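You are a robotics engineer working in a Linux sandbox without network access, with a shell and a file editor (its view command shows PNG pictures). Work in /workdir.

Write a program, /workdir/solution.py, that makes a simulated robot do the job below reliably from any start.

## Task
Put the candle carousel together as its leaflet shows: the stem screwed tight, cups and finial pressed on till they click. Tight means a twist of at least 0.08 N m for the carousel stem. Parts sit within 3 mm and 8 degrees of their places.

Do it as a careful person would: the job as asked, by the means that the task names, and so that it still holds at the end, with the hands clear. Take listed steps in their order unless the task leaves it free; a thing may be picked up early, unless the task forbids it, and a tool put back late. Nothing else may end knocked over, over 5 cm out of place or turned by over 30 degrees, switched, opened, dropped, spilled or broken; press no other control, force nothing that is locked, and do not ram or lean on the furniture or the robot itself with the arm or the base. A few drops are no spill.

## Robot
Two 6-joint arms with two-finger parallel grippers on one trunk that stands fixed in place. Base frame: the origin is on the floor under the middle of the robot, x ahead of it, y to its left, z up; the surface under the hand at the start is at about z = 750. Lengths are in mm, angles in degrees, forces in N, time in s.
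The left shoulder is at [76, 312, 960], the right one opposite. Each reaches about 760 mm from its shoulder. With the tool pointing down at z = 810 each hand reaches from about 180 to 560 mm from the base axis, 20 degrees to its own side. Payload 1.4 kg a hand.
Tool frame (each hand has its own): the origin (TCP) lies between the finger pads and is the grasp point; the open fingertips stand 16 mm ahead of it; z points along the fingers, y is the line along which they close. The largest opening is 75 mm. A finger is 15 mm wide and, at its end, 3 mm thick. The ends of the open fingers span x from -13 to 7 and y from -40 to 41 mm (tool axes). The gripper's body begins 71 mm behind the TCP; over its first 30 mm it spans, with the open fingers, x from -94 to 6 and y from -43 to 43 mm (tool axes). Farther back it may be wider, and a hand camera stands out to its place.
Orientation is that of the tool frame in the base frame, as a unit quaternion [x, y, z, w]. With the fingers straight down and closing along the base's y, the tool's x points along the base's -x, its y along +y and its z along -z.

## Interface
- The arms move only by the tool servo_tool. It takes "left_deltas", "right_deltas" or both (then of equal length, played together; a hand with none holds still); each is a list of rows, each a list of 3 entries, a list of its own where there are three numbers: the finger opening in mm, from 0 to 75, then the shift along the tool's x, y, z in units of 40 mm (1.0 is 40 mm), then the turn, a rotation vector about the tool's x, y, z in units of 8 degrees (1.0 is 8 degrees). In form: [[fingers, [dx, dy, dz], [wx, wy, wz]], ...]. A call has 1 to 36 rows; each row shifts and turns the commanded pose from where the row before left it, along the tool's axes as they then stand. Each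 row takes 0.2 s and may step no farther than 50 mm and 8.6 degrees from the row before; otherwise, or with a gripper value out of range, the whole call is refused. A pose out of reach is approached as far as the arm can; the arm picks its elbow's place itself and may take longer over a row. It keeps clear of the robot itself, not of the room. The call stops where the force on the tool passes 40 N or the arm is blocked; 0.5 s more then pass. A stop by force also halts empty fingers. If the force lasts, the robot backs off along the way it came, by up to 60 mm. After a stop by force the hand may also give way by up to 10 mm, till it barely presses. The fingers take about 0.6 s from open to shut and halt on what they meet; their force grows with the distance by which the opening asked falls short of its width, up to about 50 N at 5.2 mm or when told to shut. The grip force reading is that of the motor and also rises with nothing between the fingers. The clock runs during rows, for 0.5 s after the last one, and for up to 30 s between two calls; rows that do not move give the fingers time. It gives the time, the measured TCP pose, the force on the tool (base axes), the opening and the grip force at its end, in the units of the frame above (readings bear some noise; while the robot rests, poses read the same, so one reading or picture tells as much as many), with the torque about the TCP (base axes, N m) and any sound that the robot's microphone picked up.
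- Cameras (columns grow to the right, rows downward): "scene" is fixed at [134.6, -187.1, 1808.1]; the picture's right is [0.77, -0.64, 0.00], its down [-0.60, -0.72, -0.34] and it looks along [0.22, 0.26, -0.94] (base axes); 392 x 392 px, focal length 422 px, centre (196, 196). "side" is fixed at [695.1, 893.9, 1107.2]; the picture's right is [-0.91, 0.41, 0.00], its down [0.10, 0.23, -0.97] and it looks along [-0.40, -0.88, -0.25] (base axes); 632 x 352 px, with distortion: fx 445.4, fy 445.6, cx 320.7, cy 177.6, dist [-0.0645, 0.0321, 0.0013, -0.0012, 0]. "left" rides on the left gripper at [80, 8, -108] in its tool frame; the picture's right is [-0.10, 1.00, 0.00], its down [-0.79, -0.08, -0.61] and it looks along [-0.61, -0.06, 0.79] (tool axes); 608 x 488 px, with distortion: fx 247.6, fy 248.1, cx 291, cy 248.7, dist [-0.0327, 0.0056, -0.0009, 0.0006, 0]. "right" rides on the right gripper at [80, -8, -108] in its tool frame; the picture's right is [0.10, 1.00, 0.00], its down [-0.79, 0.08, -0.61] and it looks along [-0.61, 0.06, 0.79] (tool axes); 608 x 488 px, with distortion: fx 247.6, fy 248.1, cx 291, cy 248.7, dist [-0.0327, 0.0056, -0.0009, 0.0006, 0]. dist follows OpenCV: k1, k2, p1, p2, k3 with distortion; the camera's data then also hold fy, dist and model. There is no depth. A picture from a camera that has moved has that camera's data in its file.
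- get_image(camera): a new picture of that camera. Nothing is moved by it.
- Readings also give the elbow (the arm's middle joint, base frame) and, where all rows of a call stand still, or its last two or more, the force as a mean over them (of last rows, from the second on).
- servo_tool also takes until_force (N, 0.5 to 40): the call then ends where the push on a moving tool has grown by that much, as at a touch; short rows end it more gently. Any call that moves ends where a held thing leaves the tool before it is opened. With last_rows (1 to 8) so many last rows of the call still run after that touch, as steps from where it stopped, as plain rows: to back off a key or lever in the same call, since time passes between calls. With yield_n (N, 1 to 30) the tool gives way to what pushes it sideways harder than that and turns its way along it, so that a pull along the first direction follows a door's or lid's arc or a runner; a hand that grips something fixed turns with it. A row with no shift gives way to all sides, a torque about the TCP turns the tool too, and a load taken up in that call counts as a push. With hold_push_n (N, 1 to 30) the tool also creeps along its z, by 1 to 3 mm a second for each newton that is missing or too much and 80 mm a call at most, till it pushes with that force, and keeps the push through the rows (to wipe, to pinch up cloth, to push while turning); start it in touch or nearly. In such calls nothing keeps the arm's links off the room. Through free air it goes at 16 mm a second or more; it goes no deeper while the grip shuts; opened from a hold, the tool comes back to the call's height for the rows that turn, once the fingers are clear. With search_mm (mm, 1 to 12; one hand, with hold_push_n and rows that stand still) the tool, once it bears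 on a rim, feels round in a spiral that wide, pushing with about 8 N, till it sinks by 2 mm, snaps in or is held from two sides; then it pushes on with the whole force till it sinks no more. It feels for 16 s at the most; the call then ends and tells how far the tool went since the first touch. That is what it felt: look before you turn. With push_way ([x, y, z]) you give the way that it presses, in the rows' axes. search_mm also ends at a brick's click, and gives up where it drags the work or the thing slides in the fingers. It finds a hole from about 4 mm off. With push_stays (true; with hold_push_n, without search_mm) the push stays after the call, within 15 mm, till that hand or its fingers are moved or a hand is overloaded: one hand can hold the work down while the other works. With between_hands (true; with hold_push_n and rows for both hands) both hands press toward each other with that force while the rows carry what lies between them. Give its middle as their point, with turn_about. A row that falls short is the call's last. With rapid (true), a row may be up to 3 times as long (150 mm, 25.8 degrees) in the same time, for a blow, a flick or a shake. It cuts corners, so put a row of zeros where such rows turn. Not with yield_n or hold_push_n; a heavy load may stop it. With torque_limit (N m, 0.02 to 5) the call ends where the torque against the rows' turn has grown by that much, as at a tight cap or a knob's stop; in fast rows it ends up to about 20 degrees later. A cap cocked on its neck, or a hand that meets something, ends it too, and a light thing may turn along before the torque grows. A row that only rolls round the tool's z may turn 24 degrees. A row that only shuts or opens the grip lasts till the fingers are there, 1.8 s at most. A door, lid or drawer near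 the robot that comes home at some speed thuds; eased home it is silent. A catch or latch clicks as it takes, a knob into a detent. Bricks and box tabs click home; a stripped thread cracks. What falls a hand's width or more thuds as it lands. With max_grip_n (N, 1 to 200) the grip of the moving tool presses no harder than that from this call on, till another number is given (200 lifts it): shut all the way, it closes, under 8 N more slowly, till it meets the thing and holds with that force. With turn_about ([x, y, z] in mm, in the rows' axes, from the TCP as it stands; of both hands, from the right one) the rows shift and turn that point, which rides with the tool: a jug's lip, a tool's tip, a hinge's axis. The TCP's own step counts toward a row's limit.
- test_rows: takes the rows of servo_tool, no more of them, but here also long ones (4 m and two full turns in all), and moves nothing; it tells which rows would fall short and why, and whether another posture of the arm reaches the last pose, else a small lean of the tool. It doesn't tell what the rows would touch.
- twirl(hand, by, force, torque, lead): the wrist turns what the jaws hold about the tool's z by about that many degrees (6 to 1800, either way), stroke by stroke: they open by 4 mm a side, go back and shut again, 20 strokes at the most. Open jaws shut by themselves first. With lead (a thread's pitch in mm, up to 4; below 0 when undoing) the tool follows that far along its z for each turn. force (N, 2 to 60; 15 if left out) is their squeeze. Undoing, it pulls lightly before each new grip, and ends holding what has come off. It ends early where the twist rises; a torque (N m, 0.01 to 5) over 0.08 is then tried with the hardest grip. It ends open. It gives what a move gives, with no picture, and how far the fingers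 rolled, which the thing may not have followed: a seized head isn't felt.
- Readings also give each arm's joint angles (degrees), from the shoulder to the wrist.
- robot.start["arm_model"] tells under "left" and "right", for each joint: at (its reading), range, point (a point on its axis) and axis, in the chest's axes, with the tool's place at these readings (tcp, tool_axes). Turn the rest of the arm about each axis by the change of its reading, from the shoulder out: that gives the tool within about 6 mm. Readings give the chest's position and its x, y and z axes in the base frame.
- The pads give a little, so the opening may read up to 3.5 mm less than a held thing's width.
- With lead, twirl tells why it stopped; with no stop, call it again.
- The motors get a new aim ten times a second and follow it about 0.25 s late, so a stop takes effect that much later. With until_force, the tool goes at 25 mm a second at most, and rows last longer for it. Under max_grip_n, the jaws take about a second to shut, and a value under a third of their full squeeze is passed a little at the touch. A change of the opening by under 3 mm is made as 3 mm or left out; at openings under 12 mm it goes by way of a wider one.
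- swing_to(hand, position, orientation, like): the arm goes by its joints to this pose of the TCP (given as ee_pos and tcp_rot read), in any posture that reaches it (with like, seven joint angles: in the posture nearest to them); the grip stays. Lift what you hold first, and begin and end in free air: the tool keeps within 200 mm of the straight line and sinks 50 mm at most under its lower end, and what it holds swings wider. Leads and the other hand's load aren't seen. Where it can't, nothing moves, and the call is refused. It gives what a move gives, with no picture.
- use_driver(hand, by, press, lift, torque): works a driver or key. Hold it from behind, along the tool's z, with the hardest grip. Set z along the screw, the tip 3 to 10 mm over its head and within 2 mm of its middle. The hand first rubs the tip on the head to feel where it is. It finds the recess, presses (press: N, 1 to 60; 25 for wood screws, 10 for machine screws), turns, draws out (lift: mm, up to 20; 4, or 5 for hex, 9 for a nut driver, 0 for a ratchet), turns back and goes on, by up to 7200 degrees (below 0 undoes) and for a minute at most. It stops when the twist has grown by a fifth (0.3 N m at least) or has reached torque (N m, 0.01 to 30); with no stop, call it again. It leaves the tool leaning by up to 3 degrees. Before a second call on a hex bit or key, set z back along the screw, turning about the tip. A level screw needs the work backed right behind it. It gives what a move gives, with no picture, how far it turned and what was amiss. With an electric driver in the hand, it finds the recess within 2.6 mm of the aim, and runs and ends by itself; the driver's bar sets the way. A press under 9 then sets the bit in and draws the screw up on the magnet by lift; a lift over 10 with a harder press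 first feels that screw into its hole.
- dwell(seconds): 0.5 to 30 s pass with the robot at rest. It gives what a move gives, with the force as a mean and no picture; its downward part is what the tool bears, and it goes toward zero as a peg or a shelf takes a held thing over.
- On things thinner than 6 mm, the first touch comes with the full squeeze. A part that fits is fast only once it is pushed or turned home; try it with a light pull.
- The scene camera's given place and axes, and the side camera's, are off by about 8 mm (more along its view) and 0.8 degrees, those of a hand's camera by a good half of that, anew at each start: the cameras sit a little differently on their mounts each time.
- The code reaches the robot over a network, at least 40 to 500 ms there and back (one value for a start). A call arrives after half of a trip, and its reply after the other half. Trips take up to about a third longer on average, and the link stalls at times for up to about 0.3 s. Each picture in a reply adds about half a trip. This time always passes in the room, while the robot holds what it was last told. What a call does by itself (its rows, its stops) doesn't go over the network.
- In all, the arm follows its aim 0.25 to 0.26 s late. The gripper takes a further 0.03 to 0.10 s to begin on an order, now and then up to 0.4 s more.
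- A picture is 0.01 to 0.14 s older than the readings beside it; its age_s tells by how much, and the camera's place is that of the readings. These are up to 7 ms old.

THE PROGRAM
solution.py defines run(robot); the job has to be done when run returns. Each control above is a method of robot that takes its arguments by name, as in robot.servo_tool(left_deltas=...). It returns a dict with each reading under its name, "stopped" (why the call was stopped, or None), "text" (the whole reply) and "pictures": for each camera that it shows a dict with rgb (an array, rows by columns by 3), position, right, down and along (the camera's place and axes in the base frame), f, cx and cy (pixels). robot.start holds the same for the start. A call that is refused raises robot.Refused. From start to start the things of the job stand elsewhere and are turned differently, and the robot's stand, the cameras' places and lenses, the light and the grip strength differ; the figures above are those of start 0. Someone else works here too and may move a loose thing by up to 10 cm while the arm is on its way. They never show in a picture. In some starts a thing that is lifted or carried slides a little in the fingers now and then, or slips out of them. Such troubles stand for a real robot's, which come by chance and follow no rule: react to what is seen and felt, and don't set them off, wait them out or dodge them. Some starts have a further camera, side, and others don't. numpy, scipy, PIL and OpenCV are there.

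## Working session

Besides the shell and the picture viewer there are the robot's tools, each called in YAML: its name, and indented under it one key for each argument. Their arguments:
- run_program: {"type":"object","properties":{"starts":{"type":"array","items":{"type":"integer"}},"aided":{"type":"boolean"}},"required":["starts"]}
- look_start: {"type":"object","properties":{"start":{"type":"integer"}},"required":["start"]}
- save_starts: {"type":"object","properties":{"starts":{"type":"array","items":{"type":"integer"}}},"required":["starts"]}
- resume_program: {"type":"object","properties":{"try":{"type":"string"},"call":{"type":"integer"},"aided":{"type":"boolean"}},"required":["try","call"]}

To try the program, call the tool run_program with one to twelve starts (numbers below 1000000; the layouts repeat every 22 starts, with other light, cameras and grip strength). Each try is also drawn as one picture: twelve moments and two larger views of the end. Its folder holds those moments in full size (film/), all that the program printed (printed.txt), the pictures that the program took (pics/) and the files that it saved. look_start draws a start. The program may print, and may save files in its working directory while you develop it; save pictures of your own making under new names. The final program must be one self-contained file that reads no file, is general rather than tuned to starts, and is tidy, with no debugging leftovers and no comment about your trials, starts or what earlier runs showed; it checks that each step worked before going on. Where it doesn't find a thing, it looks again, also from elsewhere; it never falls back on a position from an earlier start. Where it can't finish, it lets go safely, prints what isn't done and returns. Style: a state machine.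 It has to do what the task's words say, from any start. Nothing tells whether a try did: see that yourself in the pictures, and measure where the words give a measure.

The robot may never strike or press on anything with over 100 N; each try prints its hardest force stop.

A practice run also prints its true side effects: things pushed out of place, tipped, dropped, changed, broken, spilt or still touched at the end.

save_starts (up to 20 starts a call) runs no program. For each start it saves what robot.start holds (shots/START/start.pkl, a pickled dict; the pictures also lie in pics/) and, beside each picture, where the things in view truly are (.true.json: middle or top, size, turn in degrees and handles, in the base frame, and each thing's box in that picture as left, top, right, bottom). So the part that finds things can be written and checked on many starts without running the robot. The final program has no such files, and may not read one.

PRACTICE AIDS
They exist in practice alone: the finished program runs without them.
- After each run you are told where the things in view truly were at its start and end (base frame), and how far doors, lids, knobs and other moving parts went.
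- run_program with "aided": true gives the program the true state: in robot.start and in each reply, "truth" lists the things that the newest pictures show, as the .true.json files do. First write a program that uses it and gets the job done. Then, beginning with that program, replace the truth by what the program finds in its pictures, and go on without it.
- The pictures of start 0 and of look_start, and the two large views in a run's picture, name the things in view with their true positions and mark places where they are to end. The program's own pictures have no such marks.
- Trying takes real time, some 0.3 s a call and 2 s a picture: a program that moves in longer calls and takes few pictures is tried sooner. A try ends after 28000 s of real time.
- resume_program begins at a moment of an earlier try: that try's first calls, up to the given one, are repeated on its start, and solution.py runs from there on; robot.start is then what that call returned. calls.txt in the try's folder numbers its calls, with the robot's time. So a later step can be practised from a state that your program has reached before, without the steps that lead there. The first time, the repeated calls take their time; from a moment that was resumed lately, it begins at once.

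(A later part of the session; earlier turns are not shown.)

```bash
cd /workdir; cat src/f_scene.py src/fz_find.py
```

```text
# ---------------------------------------------------------------- the scene

class Hold:
    """One way to have a part between the fingers: its pose `held` in the tool frame, gripped at `point`.

    A crude hold only serves to bring the part to a free place on the table.
    """

    def __init__(self, held, point, opening, cost=0.0, crude=False):
        self.held, self.point, self.opening, self.cost, self.crude = held, point, opening, cost, crude

    def tools(self, at, spins=np.arange(0, 360, 10)):
        """The poses of the tool, all round the part's axis, that have this hold on it."""
        about = np.tile(np.eye(4), (len(spins), 1, 1))
        about[:, :3, :3] = Rotation.from_rotvec(np.outer(spins, Z), degrees=True).as_matrix()
        return at @ about @ inverse(self.held)


class Kind:
    """A kind of loose part. It is gripped on `band`, a span of heights, and can lie at the tilts `rests`.

    Its `middle` is the point of its axis that stands out most in a picture.
    """

    def __init__(self, shapes, middle, band, weight, squeeze, rests):
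        self.shape, self.band, self.weight, self.squeeze, self.rests = shapes[0], band, weight, squeeze, rests
        self.name, self.members = self.shape.name, [(shape, pose()) for shape in shapes]
        self.points = np.vstack([shape.points for shape in shapes])
        self.width = 2 * float(np.interp(np.mean(band), self.shape.profile[1:-1, 1], self.shape.profile[1:-1, 0]))
        self.reach = max(shape.radius for shape in shapes)
        self.girth = 0.65 * self.reach
        self.middle, self.opening = Z * middle, round(self.width) + 12

    def holds(self):
        """The holds that give the pads enough of the band and keep the fingers off the rest."""
        closed, holds = Hand('left', self.width), []
        wider = self.points[np.linalg.norm(self.points[:, :2], axis=1) > self.width / 2 + 1]
        line = np.outer(np.linspace(*self.band, 30), Z)
        heights = np.mean(self.band) + np.array([0, 0.25]) * min(np.ptp(self.band), 16)
        for lean, height, ahead in itertools.product(range(-150, 151, 10), heights, (2, 7, 10, 13)):
            axes, point = tool_axes(0, lean).T, np.array([-1.0, 0, ahead])
            hold = Hold(pose(point - axes[:, 2] * height, axes), point, self.opening)
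            pad = apply(hold.held, line) + Y * (self.width / 2 + 1.2)
            touch = np.ptp(self.band) * np.mean([closed.distance(pad + short * Z) < 0 for short in (0, 2, 4)])
            spare = closed.distance(apply(hold.held, wider)).min() if len(wider) else 9
            if touch > 4 and spare > 0.8 and apply(hold.held, self.points)[:, 2].min() > -48:
                hold.cost = 60 / touch + 12 * np.exp(-spare / 1.5) + 0.15 * ahead
                holds.append(hold)
        return holds

    @functools.cache
    def pinches(self, tipped):
        """The crude holds, from any side, on a part that is tipped by so many degrees."""
        pinches = []
        for skew, tilt, ahead in itertools.product(range(0, 360, 15), range(-20, 51, 10), (10, 13)):
            axes, point = tool_axes(skew, tilt).T @ turn(Y * tipped), np.array([-1.0, 0, ahead])
            held = pose(point - axes @ self.points.mean(axis=0), axes)
            x, y, _ = apply(held, self.points).T
            between = y[(x > -16) & (x < 8)]
            if np.ptp(between) < 66:
                held = shifted(held, -Y * (between.min() + between.max()) / 2)
                cost = 2.5 * (ahead - 9) + 6 * np.sin(np.radians(2 * skew)) ** 2
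                pinches.append(Hold(held, point, min(round(np.ptp(between)) + 12, 75), cost, True))
        return pinches

    def rest(self, tilt):
        return min(self.rests, key=lambda rest: abs(rest - tilt))

    def resting(self, middle, ground, tilt, direction):
        """Its pose with its middle over a point, tipped by tilt toward a bearing, on the ground."""
        axes = turn(Z * direction) @ turn(Y * tilt)
        foot = np.asarray(middle, float)[:2] - (axes @ self.middle)[:2]
        lowest = (self.shape.profile @ [-np.sin(np.radians(tilt)), np.cos(np.radians(tilt))]).min()
        return pose(np.r_[foot, ground - lowest], axes)

    def fit(self, views, at, others, shift=4.0, search=False):
        """Fits a part that rests near a pose; a candle may lean in its rack."""
        lying, axes = at[2, 2] < 0.9, turn(Z * bearing(at[:3, 2]))
        turns = [0.01, 6 if len(self.rests) > 2 else 2, 12] if lying else [2, 2, 8] if self.reach > 30 else [0.3, 0.3, 0.01]
        fit = Fit(views, self.members, at, [shift, shift, 2, *turns], axes, others, search=search)
        if self is CANDLES and not lying and fit.merit < 0.55:
            leaning = Fit(views, self.members, at, [shift, shift, 2, 6, 6, 0.01], axes, others, search=search)
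            return leaning if leaning.merit > fit.merit + 0.1 else fit
        return fit

    def clarity(self, views, at, others):
        """How clearly the views show a part at a pose, if each of them may be a little off."""
        fits = [Fit([view], self.members, at, [1, 1, 1, 0.3, 0.3, 0.01], others=others, reaches=(3, 1.5)) for view in views]
        return np.average([fit.merit for fit in fits], weights=[1 - 10 / (len(fit.hits) + 10.1) for fit in fits])


STEMS = Kind([STEM, NEEDLE], 103, (96, 111), 1.3, 200, (0, 90))
CUPS = Kind([CUP, SOCKET], 14, (12.5, 28), 0.5, 200, (0, 59, 111))
TREES = Kind([TREE], 26, (2, 24), 0.1, 30, (0, 90))
CANDLES = Kind([CANDLE], 32, (32, 54), 0.1, 20, (0, 90))
WHEELS = Kind([WHEEL, BLADES], 10, (8.5, 20), 0.4, 30, (0,))
FINIALS = Kind([FINIAL], 13, (1, 15.3), 0.1, 200, (0, 90))


class Thing:
    """One part; the pose of a fitted part is relative to the plinth."""

    def __init__(self, kind, at, step=None):
        self.kind, self.pose, self.step, self.merit = kind, at, step, 0.0

    @property
    def middle(self):
        return apply(self.pose, self.kind.middle)

    @property
    def axis(self):
        return apply(self.pose, np.outer(np.linspace(0.3, 0.7, 5), self.kind.shape.height * Z))

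    @property
    def tilt(self):
        return angle_between(self.pose[:3, 2], Z)

    @property
    def shapes(self):
        return [(shape, self.pose) for shape, _ in self.kind.members]

    @property
    def pinches(self):
        return self.kind.pinches(round(self.tilt, -1)) if self.tilt > 30 else []


class Scene:
    """What stands on the table: fixtures, loose parts, and the plinth with the parts fitted to it."""

    LIMB, ARM_GAP, LIMB_GAP, GRAZE = 42, 22, 38, 1.5
    TRUNK = [(Block((140, 450), 200), pose([45, 0, 880])), (Block((70, 70), 1200), pose([-50, 0, 2000])),
             (Block((60, 60), 200), pose([60, 300, 1010])), (Block((60, 60), 200), pose([60, -300, 1010]))]

    def __init__(self, calibration):
        self.calibration, self.loose, self.fitted, self.sheet = calibration, [], [], None
        self.floor, self.slack = TABLE_Z, 0.0

    @property
    def plinth(self):
        return self.calibration.marks.get('plinth')

    @property
    def fixtures(self):
        """The boards, the rack of the candles and the leaflet, each with its pose."""
        if self.sheet is None:
            return []
        candles, trimmings = (self.calibration.marks[mark] for mark in BOARDS)
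        return [(BOARD, candles), (BOARD, trimmings), (RACK, candles @ RACK_PLACE), (SHEET, self.sheet)]

    @property
    def assembly(self):
        """The shapes on the plinth, each with its pose on it."""
        taken = [thing.pose[:2, 3] for thing in self.fitted]
        bare = [(pin, at) for pin, at in BARE_PLINTH if all(length(at[:2, 3] - place) > 9 for place in taken)]
        return bare + [placed for thing in self.fitted for placed in thing.shapes]

    @property
    def features(self):
        """The shapes on the plinth that tell its pose; the wheel's blades turn freely."""
        return [(shape, at) for shape, at in self.assembly if shape is not BLADES]

    def shapes(self, without=None):
        """All shapes with their poses in the base frame."""
        return ([(shape, self.plinth @ at) for shape, at in self.assembly if self.plinth is not None]
                + [placed for thing in self.loose if thing is not without for placed in thing.shapes])

    def screens(self, without=None):
        """All that may hide something."""
        return self.shapes(without) + self.fixtures + [(PLINTH, shifted(self.plinth, -Z))]

    def beside_plinth(self, points):
        return np.linalg.norm(points[..., :2] - self.plinth[:2, 3], axis=-1) - PLINTH.radius - 2

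    def above_ground(self, points):
        gaps = [block.distance(apply(inverse(at), points)) for block, at in self.fixtures + self.TRUNK]
        if self.plinth is not None:
            gaps.append(np.maximum(self.beside_plinth(points), points[:, 2] - PLINTH_Z))
        return np.min(gaps + [points[:, 2] - self.floor], axis=0)

    def ground(self, places, margin=0):
        """The height of the table, or of what lies on it within a margin, at each place."""
        heights = np.where(self.beside_plinth(places) < margin, PLINTH_Z, TABLE_Z)
        for block, at in self.fixtures[:3]:
            aside = (np.abs(apply(inverse(at), places)) - block.high)[..., :2].max(axis=-1)
            heights = np.maximum(heights, at[2, 3] * (aside < margin))
        return heights

    def propped(self, kind, place, tilt, direction):
        """The pose in which a lying part comes to rest on the edges under it, from a tilt on."""
        def laid(angle):
            at = kind.resting(place, 0, angle, direction)
            points = apply(at, kind.points)
            at = shifted(at, (self.ground(points) - points[:, 2]).max() * Z)
            return apply(at, kind.points).mean(axis=0)[2], angle, at

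        best = laid(tilt)
        for way in (3, -3):
            while abs(best[1] - tilt) < 30 and laid(best[1] + way)[0] < best[0]:
                best = laid(best[1] + way)
        return best[2]

    def grounded(self, kind, at):
        """The pose, raised if it has the part a little sunk into what it rests on."""
        sunk = self.ground(apply(at, kind.middle)) - apply(at, kind.points)[:, 2].min()
        return shifted(at, sunk * Z) if 0 < sunk < 7 else at

    def has_room(self, thing):
        """Whether the thing keeps out of the other parts, and well away from those of its own colour."""
        others = self.loose + [Thing(other.kind, self.plinth @ other.pose) for other in self.fitted]
        room = lambda a, b: a.girth + b.girth if a.shape.colour == b.shape.colour else (a.width + b.width) / 4
        return all(cdist(thing.axis, other.axis).min() > room(thing.kind, other.kind) for other in others)

    def obstacles(self, without=None, arms=()):
        """Points to keep away from, each with a radius; arms are (arm, joints) pairs."""
        balls = [np.c_[apply(at, shape.points), np.full(len(shape.points), 0.5)] for shape, at in self.shapes(without)]
        for arm, joints in arms:
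            hand, limb = apply(arm.errors.tool(joints), arm.body.points[::2]), arm.chain.limb(joints)
            balls += [np.c_[hand, np.full(len(hand), self.ARM_GAP)],
                      np.c_[limb, np.full(len(limb), self.LIMB + self.LIMB_GAP)]]
        return np.vstack(balls + [np.zeros((1, 4))])

    def clearance(self, hand, tool, obstacles, limb=None):
        """How far the hand, and the limb behind it, are from the ground and from the obstacles."""
        local = apply(inverse(tool), obstacles[:, :3])
        near = (np.abs(local - [10, 0, -50]) < [150, 110, 190] + obstacles[:, 3:]).all(axis=1)
        gap = min(self.above_ground(apply(tool, hand.points) + self.GRAZE * Z).min(), 40)
        if near.any():
            gap = min(gap, (hand.distance(local[near]) - obstacles[near, 3]).min())
        high = obstacles[obstacles[:, 2] > 850]
        if limb is not None and len(high):
            gap = min(gap, (cdist(limb, high[:, :3]) - high[:, 3]).min() - self.LIMB)
        return gap + self.slack


# ---------------------------------------------------------------- finding things

def grid(middle, half):
    """Places 4 mm apart on the floor plan, in rows and columns."""
    xs, ys = (np.arange(-reach, reach + 1, 4) + at for at, reach in zip(middle, half))
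    return np.dstack([*np.meshgrid(xs, ys, indexing='ij'), np.zeros((len(xs), len(ys)))])


TABLE = grid((540, 0), (340, 500))


def votes(views, colour, places, shapes=()):
    """How much the views, above all the near ones, show a material at those places that no shape hides."""
    points, total, weights = places.reshape(-1, 3), 0, 0.03
    for view in views:
        weight = np.minimum(250 / np.linalg.norm(points - view.camera[:3, 3], axis=1), 1.3) ** 4
        weight = (weight * (view.shows(points) & view.reaches(points, shapes))).reshape(places.shape[:2])
        total += weight * sample(view.material(colour), view.project(points).reshape(*weight.shape, 2))
        weights += weight
    return total / weights


def find_patch(shares, block, yaws):
    """The score and the pose on the floor plan at which a block's footprint fits a map of the table best."""
    patch, best = grid((0, 0), [4 * int(block.size / 4 + 5)] * 2), (-np.inf, None)
    for yaw in yaws:
        gap = block.distance(patch @ turn(Z * yaw) - 5 * Z)
        inside, around = gap < 0, (gap > 0) & (gap < 20)
        scores = cv2.filter2D(shares, -1, inside / inside.sum() - around / around.sum(), borderType=cv2.BORDER_REPLICATE)
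        if scores.max() > best[0]:
            best = scores.max(), pose(TABLE.reshape(-1, 3)[scores.argmax()], turn(Z * yaw))
    return best


def find_boards(views):
    """The poses of the board with the candles and of the other one; None if one is not seen."""
    wood, boards = votes(views, 'wood', TABLE + BOARD_Z * Z), []
    for _ in BOARDS:
        score, at = find_patch(wood, BOARD, range(0, 180, 6))
        if score < 0.45:
            return None
        at = Fit(views, [(BOARD, pose())], shifted(at, BOARD_Z * Z), [5, 5, 0.3, 0.05, 0.05, 3], search=False).pose
        wood[BOARD.distance(apply(inverse(at), TABLE + BOARD_Z * Z)) < 8] = 0
        boards.append(at)
    candles = lambda at: votes(views, 'red', apply(at @ RACK_PLACE, grid((0, 0), RACK.high) + 20 * Z)).mean()
    return max(((first @ pose(axes=turn(Z * yaw)), second) for first, second in (boards, boards[::-1]) for yaw in (0, 180)),
               key=lambda pair: candles(pair[0]))


def find_sheet(views):
    """The pose of the leaflet, known by the line along its foot."""
    at = find_patch(votes(views, 'paper', TABLE + TABLE_Z * Z), SHEET_FOOT, range(-45, 46, 3))[1]
    return at @ pose([-SHEET_FOOT.high[0], 0, TABLE_Z]) @ SHEET_PLACE


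def find_carousel(view, scene):
    """A fit of the plinth with what is on it, wherever it stands; None if the view doesn't show it."""
    if not scene.fitted:
        fit = find_plinth(view)
        if fit and scene.plinth is not None and fit.pose[:3, 0] @ scene.plinth[:3, 0] < 0:
            fit.pose = fit.pose @ pose(axes=turn(Z * 180))
        return fit
    places = grid(scene.plinth[:2, 3], (140, 140)) + PLINTH_Z * Z
    shares = np.min([cv2.GaussianBlur(votes([view], 'brass', places + h * Z), (0, 0), 1.5) for h in (8, 60, 103)], axis=0)
    middle = places.reshape(-1, 3)[shares.argmax()]
    fits = [Fit([view], scene.features, pose(middle, turn(Z * yaw)), [4, 4, 3, 0.5, 0.5, 4]) for yaw in range(0, 360, 12)]
    fit = max(fits, key=lambda fit: fit.merit - angle_between(fit.pose[:3, 0], scene.plinth[:3, 0]) / 2000)
    return fit if fit.match > 0.5 else None


class Finder:
    """Looks for loose parts in some views; the parts that the scene already has are left aside."""

    def __init__(self, scene, views, places=TABLE):
        self.scene, self.views, self.places = scene, views, places

    def floor(self, kind, tilt, places, margin=0):
        """What a part would rest on; upright candles stand deep in their rack."""
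        ground = self.scene.ground(places, margin)
        return np.where((ground > PLINTH_Z + 5) & (kind is CANDLES and not tilt), BOARD_Z, ground)

    def leads(self, kind, tilt, count):
        """The places with most of the kind's material where a part at this rest would have it."""
        height = kind.resting(ORIGIN, 0, tilt, 0)[2] @ np.r_[kind.middle if tilt else Z * np.mean(kind.band), 1]
        places = self.places + (self.floor(kind, tilt, self.places) + height)[..., None] * Z
        shares = cv2.GaussianBlur(votes(self.views, kind.shape.colour, places, self.scene.screens()), (0, 0), kind.reach / 9)
        peaks = np.flatnonzero((shares >= cv2.dilate(shares, np.ones((7, 7)))) & (shares > 0.06))
        peaks = places.reshape(-1, 3)[sorted(peaks, key=lambda i: -shares.flat[i])]
        alike = [apply(at, shape.points) for shape, at in self.scene.shapes() if shape.colour in (kind.shape.colour, 'pin')]
        gaps = cdist(peaks * [1, 1, 0.4], np.vstack(alike + [ORIGIN]) * [1, 1, 0.4]).min(axis=1)
        return peaks[gaps > 0.4 * kind.width][:count]

    def identify(self, kind, tilt, place):
        """The best fit of a part at one of its rests near a place."""
        near = [(shape, at) for shape, at in self.scene.screens() if length(at[:3, 3] - place) < shape.size + 90]
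        around = ring(place, 8, (0, 6))
        rating = lambda view: (view.shows(around) & view.reaches(around, near)).mean() ** 2 / length(view.camera[:3, 3] - place)
        best = max(map(rating, self.views))
        views = [view for view in sorted(self.views, key=rating)[-4:] if rating(view) >= 0.6 * best]
        turns = np.arange(0, 360, min(24, 700 / kind.shape.height)) if tilt else range(0, 45, 9) if kind is WHEELS else [0]
        starts = [kind.resting(place, ground, tilt, turned)
                  for ground in {float(self.floor(kind, tilt, place, margin)) for margin in (-9, 9)} for turned in turns]
        propped, guesses = [self.scene.propped(kind, place, tilt, turned) for turned in turns if tilt], []
        for at in starts + [at for at in propped if abs(angle_between(at[:3, 2], Z) - tilt) > 4]:
            scores, shifts = zip(*(match_colour([view], kind.members, at, near, np.diag([4.0, 4, 0])) for view in views))
            guesses.append((np.mean(scores) - 0.02 * length(np.std(shifts, axis=0)), shifted(at, np.mean(shifts, axis=0))))
        things = [Thing(kind, kind.fit(views, at, near).pose) for _, at in sorted(guesses, key=lambda guess: -guess[0])[:2]]
        alike = [(shape, at) for shape, at in near if shape.colour == kind.shape.colour]
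        for thing in things:
            thing.merit = np.mean([kind.fit([view], thing.pose, near, 2.5, True).merit
                                   - 0.4 * (1 - view.reaches(apply(thing.pose, kind.points[::4]), alike).mean()) for view in views])
            thing.merit -= 0.1 * (tilt > 0 and abs(thing.tilt - kind.rest(thing.tilt)) > 12)
            thing.pose = self.scene.grounded(kind, thing.pose)
        return max(things, key=lambda thing: thing.merit)

    def find(self, kind, count, least=0.45):
        """Adds up to so many parts of a kind to the scene, the clearest first, and returns them."""
        things = [self.identify(kind, tilt, place) for tilt in kind.rests for place in self.leads(kind, tilt, count + 2)]
        found = []
        for thing in sorted(things, key=lambda thing: -thing.merit):
            if len(found) < count and thing.merit > least and self.scene.has_room(thing):
                found.append(thing)
                self.scene.loose.append(thing)
        return found
```

```bash
cd /workdir; cat src/g_plan.py; sed -n 1,300p src/h_job.py | head -c 16000
```

```text
# ---------------------------------------------------------------- planning

Move = collections.namedtuple('Move', 'cost arm hold pick place')


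class Site:
    """A pose at which a part is taken up or put down.

    The hand comes from `rise` over it and turns through `sweep` there; `press` weighs a tilted push.
    """

    def __init__(self, at, rise=38, sweep=0, press=0, aimed=False):
        self.pose, self.rise, self.sweep, self.press, self.aimed = at, rise, sweep, press, aimed


def spun(at, centre, angle, rise=0):
    """Poses turned about the upright through centre, and raised."""
    about = turn(Z * angle)
    return pose(centre - about @ centre + Z * rise, about) @ at


def effort(arm, tools):
    """The cost of each pose of the tool for the joints; inf if it is out of reach."""
    joints = arm.chain.solve(tools) - arm.errors.values[:6]
    margin = arm.chain.margin(joints)
    cost = 12 * np.exp(-np.maximum(margin - 3, 0) / 4) + 3 * np.nan_to_num((joints[..., 4] - 90) / 55) ** 4
    return np.where((margin > 3) & (tools[..., 2, 2] < -0.3), cost, np.inf)


class Router:
    """Finds the arm, the hold and the postures that bring one part to its seat, in several moves if need be."""

    RELAY = 18

    def __init__(self, scene, arms, thing):
        self.scene, self.arms, self.thing, self.obstacles = scene, arms, thing, scene.obstacles(without=thing)
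        self.stances, self.stance, self.stages, self.onward = map(
            functools.cache, (self.stances, self.stance, self.stages, self.onward))

    def stances(self, arm, hold, site):
        """The tool's poses for this hold at a site, with their cost for the joints, cheapest first."""
        tools, centre = hold.tools(site.pose), site.pose[:3, 3]
        lowest = tools[:, 2, :3] @ hand_at(arm.side, hold.opening).points[::4].T + tools[:, 2, 3:]
        tools = tools[lowest.min(axis=1) > TABLE_Z - Scene.GRAZE - self.scene.slack]
        if not len(tools):
            return []
        cost = np.max([effort(arm, spun(tools, centre, -angle, rise))
                       for angle, rise in {(0, 0), (0, site.rise), (site.sweep / 2, 0), (site.sweep, 0)}], axis=0)
        cost += (tools[:, 2, 1] / 0.2) ** 2 + site.press * (1 - tools[:, 2, 2] ** 2)
        if site.aimed:
            eye = apply(inverse(hold.held), arm.errors.mount[:3, 3])
            cost += 5 * ramp(angle_between(eye, Z), 35, 15)
        return [(cost[i], tools[i]) for i in np.argsort(cost) if np.isfinite(cost[i])]

    def risk(self, arm, hand, tool, site):
        """The cost of the hand's nearness to things while it comes to a site and works there."""
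        gap = np.inf
        for angle, rise in sorted({(0, 0), (0, site.rise / 2), (0, site.rise + 15), (site.sweep / 2, 0), (site.sweep, 0)}):
            gap = min(gap, self.scene.clearance(hand, spun(tool, site.pose[:3, 3], -angle, rise), self.obstacles))
            if gap < 0.5:
                return np.inf
        gap = min(gap, self.scene.clearance(hand, tool, self.obstacles, arm.chain.limb(arm.chain.solve(tool))))
        sight = np.linspace(apply(tool, arm.errors.mount[:3, 3]), site.pose[:3, 3] + site.rise / 2 * Z, 12)[:-3]
        blind = cdist(sight, self.obstacles[:, :3]).min() < 10
        return 25 * np.exp(-gap / 3) + 3 * np.exp(-gap / 10) + 6 * blind if gap >= 0.5 else np.inf

    def stance(self, arm, hold, site):
        """The cheapest stance, all told, as (cost, tool)."""
        hand, best = hand_at(arm.side, hold.opening), (np.inf, None)
        for cost, tool in self.stances(arm, hold, site):
            if cost >= best[0]:
                break
            cost += self.risk(arm, hand, tool, site)
            if cost < best[0]:
                best = cost, tool
        return best

    def move(self, source, goal, holds, bound=90):
        """The cheapest way for one hand to take the part at one site and put it down at another, or None."""
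        options, best = [], None
        for arm, hold in itertools.product(self.arms, holds):
            picks = self.stances(arm, hold, source)
            places = picks and self.stances(arm, hold, goal)
            if places:
                options.append((hold.cost + picks[0][0] + places[0][0], places[0][0], arm, hold))
        for least, placing, arm, hold in sorted(options, key=lambda option: option[0]):
            if least >= bound:
                break
            taking, pick = self.stance(arm, hold, source)
            if hold.cost + taking + placing < bound:
                placing, place = self.stance(arm, hold, goal)
                if hold.cost + taking + placing < bound:
                    bound = hold.cost + taking + placing
                    best = Move(bound, arm, hold, pick, place)
        return best

    def stages(self, tilt, rise=0):
        """Free places on the table, between the arms, where the part can be put down at one of its rests."""
        spots = [spot for spot in box((320, 290, 350), (60, -60, 150, -150), [TABLE_Z])
                 if self.scene.above_ground(ring(spot, 45, [1])).min() > 0.9
                 and cdist([spot[:2]], self.obstacles[:, :2]).min() > 60]
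        poses = [self.thing.kind.resting(spot, TABLE_Z + rise, tilt, direction)
                 for spot in spots[:2 if tilt else 4] for direction in (range(0, 360, 45) if tilt else [0])]
        return [Site(at, 20) for at in poses if self.scene.ground(at[:3, 3], 20) == TABLE_Z]

    def onward(self, stage, goal):
        """The cost of going on from a place on the table, by way of standing upright if that is better."""
        holds = self.thing.kind.holds
        direct = self.move(stage, goal, holds)
        cost = direct.cost if direct else np.inf
        for upright in self.stages(0)[:2] * int(stage.pose[2, 2] < 0.99):
            rest = self.RELAY + self.onward(upright, goal)
            move = cost - rest > 8 and self.move(stage, upright, holds, min(cost - rest, 90))
            cost = move.cost + rest if move else cost
        return cost

    def route(self, goal, bound):
        """The first move toward the goal, where it ends, and the cost of all; None if there is no way."""
        kind, source, best = self.thing.kind, Site(self.thing.pose), None
        move = self.move(source, goal, kind.holds, min(bound, 90))
        if move:
            best, bound = (move, goal, move.cost), move.cost
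        ways = [(kind.holds, tilt, self.RELAY * (1.5 if tilt else 1)) for tilt in kind.rests]
        ways += [(self.thing.pinches, tilt, self.RELAY * 2) for tilt in kind.rests[1:]]
        for holds, tilt, toll in ways:
            for stage in self.stages(tilt):
                first = bound - toll > 20 and self.move(source, stage, holds, min(bound - toll - 10, 90))
                cost = toll + first.cost + min(self.onward(stage, goal), 120) if first else np.inf
                if cost < bound:
                    best, bound = (first, stage, cost), cost
        return best


class Planner:
    """Finds places to look from, and ways for the arms that touch nothing."""

    def __init__(self, scene):
        self.scene = scene

    def vantage(self, arm, points, taste, partner_postures=(), without=None):
        """The way to a pose from which the arm's camera sees the points; taste rates lines of sight."""
        target, mount = points.mean(axis=0), arm.errors.mount
        yaws = bearing(target - arm.chain.origins[0]) + np.arange(-90, 91, 15)
        axes = np.array([tool_axes(yaw, tilt) for yaw in yaws for tilt in range(-20, 71, 10)])
        spots = box((0, 35, 70), (-110, -55, 0, 55, 110), range(60, 261, 40))
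        tools = np.tile(np.eye(4), (len(axes), len(spots), 1, 1))
        tools[..., :3, :3], tools[..., :3, 3] = axes[:, None], target - np.einsum('aij,sj->asi', axes, spots)
        tools = tools.reshape(-1, 4, 4)
        cameras = tools @ mount
        sights = target - cameras[:, :3, 3]
        aside = 1 - (unit(sights) * cameras[:, :3, 2]).sum(axis=1)
        cost = effort(arm, tools) / 3 + np.linalg.norm(sights, axis=1) / 40 + 6 * aside + taste(unit(sights))
        cost[self.scene.above_ground(tools[:, :3, 3]) < 50] = np.inf
        partner, hand = arm.partner, hand_at(arm.side, 75)
        obstacles = self.scene.obstacles(arms=[(partner, joints) for joints in partner_postures or [partner.links]])
        screens = [(partner.body, partner.errors.tool(joints)) for joints in partner_postures[:1] or [partner.links]]
        shapes, queue, tried = self.scene.shapes(without), [(cost[i], False, i) for i in np.argsort(cost)[:3000]], []
        while queue and np.isfinite(queue[0][0]) and len(tried) < 8:
            total, rated, i = heapq.heappop(queue)
            if not rated:
                if self.scene.clearance(hand, tools[i], obstacles, arm.chain.limb(arm.chain.solve(tools[i]))) > 18:
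                    view = Sight(arm.lens, cameras[i], [(hand, tools[i])] + screens)
                    hidden = 1 - (view.shows(points, 6) & view.reaches(points, shapes)).mean()
                    heapq.heappush(queue, (total + 12 * hidden, True, i))
            elif all(length(tools[i, :3, 3] - place) > 50 for place in tried):
                way = self.way(arm, tools[i], -4)
                if way is not None:
                    return way
                tried.append(tools[i, :3, 3])
        return None

    def way(self, arm, goal, least=-12):
        """Joint waypoints to a pose of the tool, over everything that stands between; None if there is none."""
        start, end = arm.links, arm.errors.joints(goal)
        if arm.chain.margin(end) < 1:
            return None
        obstacles = self.scene.obstacles(arms=[(arm.partner, arm.partner.links)])
        ways = [[end]]
        for folded, height in itertools.product((0, 0.5, 1), range(830, 1080, 35)):
            ways.append([arm.raised(start, height), arm.raised(start, height, folded),
                         arm.raised(end, height, folded), arm.raised(end, height), end])
        best = least, None
        for waypoints in ways:
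            spare = self.spare(arm, [start] + waypoints, obstacles, best[0])
            if spare >= 0:
                return waypoints
            if spare > best[0]:
                best = spare, waypoints
        return best[1]

    def spare(self, arm, waypoints, obstacles, bound):
        """By how much a way keeps more than the wanted distance, which is least near its ends."""
        path = np.vstack([np.linspace(p, q, int(np.abs(q - p).max() / 2.5) + 2)[1:]
                          for p, q in zip(waypoints[:-1], waypoints[1:])])
        gap = lambda joints, tool: self.scene.clearance(arm.body, tool, obstacles, arm.chain.limb(joints))
        ends = [(tool[:3, 3], gap(joints, tool)) for joints in (waypoints[0], waypoints[-1])
                for tool in [arm.errors.tool(joints)]]
        spare = np.inf
        for joints in path[np.argsort(np.arange(len(path)) % 4, kind='stable')]:
            tool = arm.errors.tool(joints)
            wanted = min(22, *(own - 2 + 0.1 * length(tool[:3, 3] - place) for place, own in ends))
            spare = min(spare, gap(joints, tool) - wanted)
            if spare <= bound:
                break
        return spare


# ---------------------------------------------------------------- the job

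class Step:
    """One part to fit: its seat on the plinth, the height over it where it enters, and how it goes home."""

    def __init__(self, kind, seat, entry, finish):
        self.kind, self.seat, self.entry, self.finish = kind, seat, entry, finish


LEAFLET = ([Step(STEMS, ORIGIN, 8.0, 'turn')]
           + [Step(CUPS, place, 5.3, 'press') for place in STUD_PLACES]
           + [Step(TREES, place, 11.5, 'sink') for place in DOWEL_PLACES]
           + [Step(CANDLES, place + 12.5 * Z, 14.5, 'sink') for place in STUD_PLACES]
           + [Step(WHEELS, 111 * Z, 29.5, 'sink'), Step(FINIALS, 132 * Z, 7.5, 'press')])
STROKE, THREAD = 60, 1440
FAINT, SURE = 0.35, 0.44
SEARCH_LINES = (((-30, 70), (30, 70)), ((-60, 50), (0, 90), (60, 50)), ((-20, 45), (20, 45), (0, 80)))


def along(azimuth, dip):
    """Rates lines of sight by how near they run to one direction."""
    way = heading(azimuth) * np.cos(np.radians(dip)) - Z * np.sin(np.radians(dip))
    return lambda sights: 25 * (1 - sights @ way)


def steep(sights):
    return 8 * (1 + sights[:, 2])


class Skills:
    """What the job knows, and the ways to move and to look that its states share."""

    def __init__(self, robot):
        self.robot, self.arms = robot, [Arm(robot, 'left'), Arm(robot, 'right')]
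        self.arms[0].partner, self.arms[1].partner = self.arms[::-1]
        self.calibration = Calibration(self.arms)
        self.scene = Scene(self.calibration)
        self.planner = Planner(self.scene)
        self.step = self.thing = self.move = self.site = self.held = self.target = self.turned = None
        self.arm, self.hint, self.views, self.watched = self.arms[0], np.array([500.0, 0, BOARD_Z]), [], False
        self.tries, self.sought = collections.Counter(), collections.Counter()
        self.doubted, self.twists, self.misses, self.needed = [], [], [], SURE

    @property
    def todo(self):
        done = [thing.step for thing in self.scene.fitted]
        return [step for step in LEAFLET if step not in done]

    @property
    def missing(self):
        """How many parts of each kind are needed and not known."""
        needed = collections.Counter(step.kind for step in self.todo)
        return needed - collections.Counter(thing.kind for thing in self.scene.loose)

    @property
    def stuck(self):
        """Whether no part is known for the next step."""
        return bool(self.todo) and all(thing.kind is not self.todo[0].kind for thing in self.scene.loose)

    @property
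    def holding(self):
        """Whether the fingers stand as far apart as the part that they should have."""
        if self.arm.laden is None:
            return False
        hold = self.move.hold
        return (2.5 if hold.crude else self.thing.kind.width - 5) < self.arm.width < hold.opening - 9

    @property
    def seat(self):
        """Where the present step's part belongs."""
        finish = self.step.finish
        return Site(self.scene.plinth @ pose(self.step.seat), self.step.entry + 16, STROKE * (finish == 'turn'),
                    30 * (finish == 'press'), True)

    def travel(self, arm, goal):
        way = self.planner.way(arm, goal)
        if way is None:
            raise Trouble('no free way for the ' + arm.side + ' arm')
        arm.steer(way)

    def park(self, arm):
        goal = pose([300, arm.sign * 400, 990], tool_axes(0, 10))
        self.watched = False
        if length(arm.tool[:3, 3] - goal[:3, 3]) > 40:
            self.travel(arm, goal)

    def lift(self, by):
        """Raises the working hand: straight up, or by the shoulder where that is out of reach."""
        arm = self.arm
        way = np.array(arm.line(arm.tool, shifted(arm.tool, by * Z), 8))
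        arm.steer(way if arm.chain.margin(way).min() > -2 else [arm.raised(arm.links, arm.measured[2, 3] + by)])

    def peer(self, arm, points, taste, **options):
        """Takes the arm to where it sees the points well, if there is such a place."""
        way = self.planner.vantage(arm, points, taste, **options)
        if way is not None:
            arm.opening = 75.0
            arm.steer(way)
        return way is not None

    def scan(self, arm, spot, radius, lines):
        """Views of a patch of the table along lines of sight: (turn from the arm's own direction, dip)."""
        ahead = bearing(spot - arm.chain.origins[0])
        return [arm.look() for azimuth, dip in lines if self.peer(arm, ring(spot, radius), along(ahead + azimuth, dip))]

    def anchor(self, view, marks=BOARDS + ('plinth',)):
        """Learns where the view was taken from, by the landmarks that it shows well."""
        view.camera = view.arm.errors.camera(view.links)
        for mark in marks:
            at, members = self.calibration.marks[mark], self.scene.features if mark == 'plinth' else [(BOARD, pose())]
            if length(at[:3, 3] - view.camera[:3, 3]) < 450 and view.shows(ring(at[:3, 3], 70)).mean() > 0.7:
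                others = [(shape, self.scene.plinth @ local) for shape, local in self.scene.assembly]
                others = self.scene.fixtures[2:3] + [placed for thing in self.scene.loose for placed in thing.shapes] + others * (mark != 'plinth')
                fit = Fit([view], members, at, [5, 5, 4, 0.8, 0.8, 1.5], others=others)
                note(self, 'anchor', mark, round(fit.match, 2), twist_between(at, fit.pose).round(1))
                if fit.match > 0.55:
                    self.calibration.loosen(mark, 0.5, 0.3)
                    self.calibration.see(view, mark, fit)

    def gather(self, views, places):
        """Looks in some views for the parts that are missing, first on the seats that they were put on."""
        for thing in self.doubted:
            if thing.step in self.todo and self.seated(thing, views) > 0.4:
                self.scene.fitted.append(thing)
        for kind, count in sorted(self.missing.items(), key=lambda item: -item[0].shape.height - 3 * item[0].reach):
            for thing in Finder(self.scene, views, places).find(kind, count):
                note(self, 'found', kind.name, round(thing.merit, 2), thing.middle.round(), round(thing.tilt))

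    def refresh(self, things, views):
        """Fits known parts anew in those views that show them well, and forgets the ones that are gone."""
        for thing in things:
            others, points = self.scene.screens(thing), apply(thing.pose, thing.kind.points[::8])
            good = [view for view in views if length(thing.middle - view.camera[:3, 3]) < 300
                    and (view.shows(points) & view.reaches(points, others)).mean() > 0.7]
            if good:
                fit = thing.kind.fit(good, thing.pose, others, 4, True)
                note(self, ' sight', thing.kind.name, round(fit.merit, 2), twist_between(thing.pose, fit.pose).round(1))
                if fit.merit > 0.45:
                    thing.pose = self.scene.grounded(thing.kind, fit.pose)
                elif fit.merit < 0.2:
                    self.scene.loose.remove(thing)

    def seated(self, thing, views):
        """How clearly the views show a part on its seat, from 0 to 1; nan if they don't show the seat."""
        at, kind = self.scene.plinth @ thing.pose, thing.kind
        others = [(shape, self.scene.plinth @ local) for shape, local in self.scene.assembly if local is not thing.pose]
        fit = Fit(views, kind.members, at, [1.5, 1.5, 3, 3, 3, 8 if kind is WHEELS else 0.01], others=others)
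        off = twist_between(at, fit.pose)
        note(self, 'check', kind.name, round(fit.merit, 2), len(fit.hits), off.round(1), views=views, part=fit.pose)
        if len(fit.hits) < 20:
            return np.nan
        thing.pose = thing.pose @ pose(axes=turn(Z * off[5]))
        return fit.merit * (fit.merit < 0.4 or length(off[:2]) < 4 and off[2] < 5 and length(off[3:5]) < 9)

    def check(self, thing, views):
        """Takes a part off the list of the fitted ones if the views show that it isn't on its seat."""
        if self.seated(thing, views) < 0.18:
            self.scene.fitted.remove(thing)
            self.doubted.append(thing)
            self.hint = apply(self.scene.plinth, thing.pose[:3, 3] * [1, 1, 0])

    def register(self, arm, others=(), yaws=(0,)):
        """A new view, and the pose of the plinth as its camera sees it; the view's match tells how well."""
        view, fit = arm.look(), None
        for yaw in yaws:
            start = self.scene.plinth @ pose(axes=turn(Z * yaw))
            trial = Fit([view], self.scene.features, start, [4, 4, 4, 0.7, 0.7, 2], others=others)
            fit = trial if fit is None or trial.match > fit.match else fit
            if fit.match > 0.65:
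                break
        view.match, view.plinth = fit.match, inverse(view.camera) @ fit.pose
        view.moved = twist_between(self.scene.plinth, fit.pose)
        if fit.match > SURE:
            self.calibration.see(view, 'plinth', fit)
        return view

    def registered(self, others=()):
        """New views of the working hand and of the watching one, their cameras placed by the plinth."""
        views = [self.register(arm, others) for arm in [self.arm.partner] * self.watched + [self.arm]][::-1]
        if max(view.match for view in views) <= self.needed:
            raise Astray('the plinth is not where it was')
        for view in views:
            view.camera = self.scene.plinth @ inverse(view.plinth) if view.match > FAINT else view.arm.errors.camera(view.links)
        return [view for view in views if view.match > FAINT or view.arm is self.arm]

    def centred(self, held):
        """The pose in the fingers nearest to this one that has the part's axis midway between the pads."""
        gripped = apply(inverse(held), self.move.hold.point) * Z
        axes = swing(held[:3, 2], held[:3, 2] * [1, 0, 1]) @ held[:3, :3]
        return pose(apply(held, gripped) * [1, 0, 1] - axes @ gripped, axes)

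    def see_held(self, views):
        """Sees how the part now sits in the fingers, where it may have slid, and returns its pose."""
        kind, tool, point, others = self.thing.kind, views[0].tool, self.move.hold.point, self.scene.shapes()

        def fit_from(angle, play):
            at = tool @ pose(point, turn(Y * angle)) @ pose(-point) @ self.centred(self.held)
            axes = np.c_[np.cross(tool[:3, 1], at[:3, 2]), tool[:3, 1], at[:3, 2]]
            at = Fit(views, kind.members, at, [play, 0.5, play, 0.7, play, play if kind is WHEELS else 0.01], axes, others).pose
            return kind.clarity(views, at, others), at

        clarity, at = fit_from(0, 2.5)
        if clarity < 0.55:
            slides = [fit_from(angle, 5) for angle in range(-36, 37, 12)]
            clarity, at = max([(clarity, at)] + slides, key=lambda fit: fit[0] - 0.05 * (fit[1] is not at)
                              - 0.002 * angle_between(fit[1][:3, 2], at[:3, 2]))
        self.merit = clarity
        if clarity < (0.1 if kind is WHEELS else 0.22) or not self.holding:
            raise Trouble('the ' + kind.name + ' is not seen in the fingers')
        self.held = inverse(tool) @ at
        self.arm.laden = Hand(self.arm.side, self.arm.width, apply(self.held, kind.points))
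        return at

    def gauge(self, tag=''):
        """Sees how far the held part's foot is from its seat."""
        views = self.registered(Thing(self.thing.kind, self.arm.tool @ self.held).shapes)
        at = self.see_held(views)
        miss = at[:3, 3] - self.seat.pose[:3, 3]
        self.target = apply(self.arm.tool, self.held[:3, 3]) - miss
        note(self, tag, 'm', np.array([v.match for v in views] + [self.merit]), 'miss', miss, 'lean', at[:2, 2] * 57, 'own', views[0].moved[:3].round(1), views=views, part=at)
        return miss

    def aligned(self, tool, foot, axis=Z):
        """The pose of the tool nearest to this one that has the held part's foot there and its axis that way."""
        axes = swing(tool[:3, :3] @ self.held[:3, 2], axis) @ tool[:3, :3]
        return pose(foot - axes @ self.held[:3, 3], axes)

    def slid(self):
        """Whether the part sits so differently in the fingers that the move has to be planned anew."""
        planned = self.move.hold.held
        return angle_between(planned[:3, 2], self.held[:3, 2]) > 8 or length(planned[:3, 3] - self.held[:3, 3]) > 6

    def close(self, at):
        """Grips the part, which was seen at a pose."""
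        arm, kind, crude = self.arm, self.thing.kind, self.move.hold.crude
        arm.grip(0, pause=7, max_grip_n=12 if crude else kind.squeeze)
        self.held = inverse(arm.tool) @ at if crude else self.centred(inverse(arm.tool) @ at)
        arm.laden, arm.clicked = Hand(arm.side, arm.width, apply(self.held, kind.points)), False
        if not self.holding:
            arm.laden = None
            raise Trouble('the fingers have missed the ' + kind.name)

    def confirm_hold(self):
        if not self.holding:
            raise Trouble('the ' + self.thing.kind.name + ' is lost')

    def let_go(self, wider=0):
        self.arm.weight = 0
        self.arm.relax()
        self.arm.laden = None
        self.arm.grip(self.move.hold.opening + wider)


class Job(Skills):
    """The state machine: each state is a method that returns the name of the next one."""

    def run(self):
        state = 'survey'
        while state:
            try:
                if state != 'give_up' and self.exhausted(state):
                    state = 'give_up'
                mark(self, state)
                state = getattr(self, state)()
            except (Trouble, self.robot.Refused) as trouble:
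                print(state + ':', trouble)
                state = None if state == 'give_up' else 'relocate' if isinstance(trouble, Astray) and state != 'relocate' else 'recover'
        if self.todo:
            print('Not done:', ', '.join(step.kind.name for step in self.todo))

    def exhausted(self, state):
        """Counts the visits to a state, and tells whether they are too many."""
        limits = {'survey': 4, 'search': 45, 'widen': len(SEARCH_LINES) - 1, 'relocate': 8, 'choose': 90,
                  'reconsider': 8, 'carry': 90, 'recover': 45, 'review': 4}
        self.tries[state] += 1
        return self.tries[state] > limits.get(state, 150)

    # ---- finding the parts

    def survey(self):
        """Looks over the table from above, and finds the plinth, the boards, the leaflet and the parts."""
        scene, calibration, views = self.scene, self.calibration, []
        for arm in self.arms:
            self.park(arm)
        scene.floor, scene.loose, located = BOARD_Z + 149, [], False
        for arm in self.arms:
            own, fits = [], 0
            for line in ((0, 70), (-40, 50), (45, 50), (0, 55), (25, 65), (-25, 65), (0, 85)):
                if fits < 3:
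                    own += self.scan(arm, scene.plinth[:3, 3] if located else np.array([500.0, 30, PLINTH_Z]), 70, [line])
                    fit = own and find_carousel(own[-1], scene)
                    note(self, 'survey', arm.side, fit and round(fit.match, 2))
                    if fit:
                        if not located:
                            calibration.place('plinth', fit.pose, PLINTH_Z)
                        calibration.see(own[-1], 'plinth', fit)
                        fits, located = fits + 1, True
            if fits:
                calibration.see_fingers(arm, own[:3])
                side = (scene.plinth[1, 3] + arm.sign * 270) * Y + BOARD_Z * Z
```

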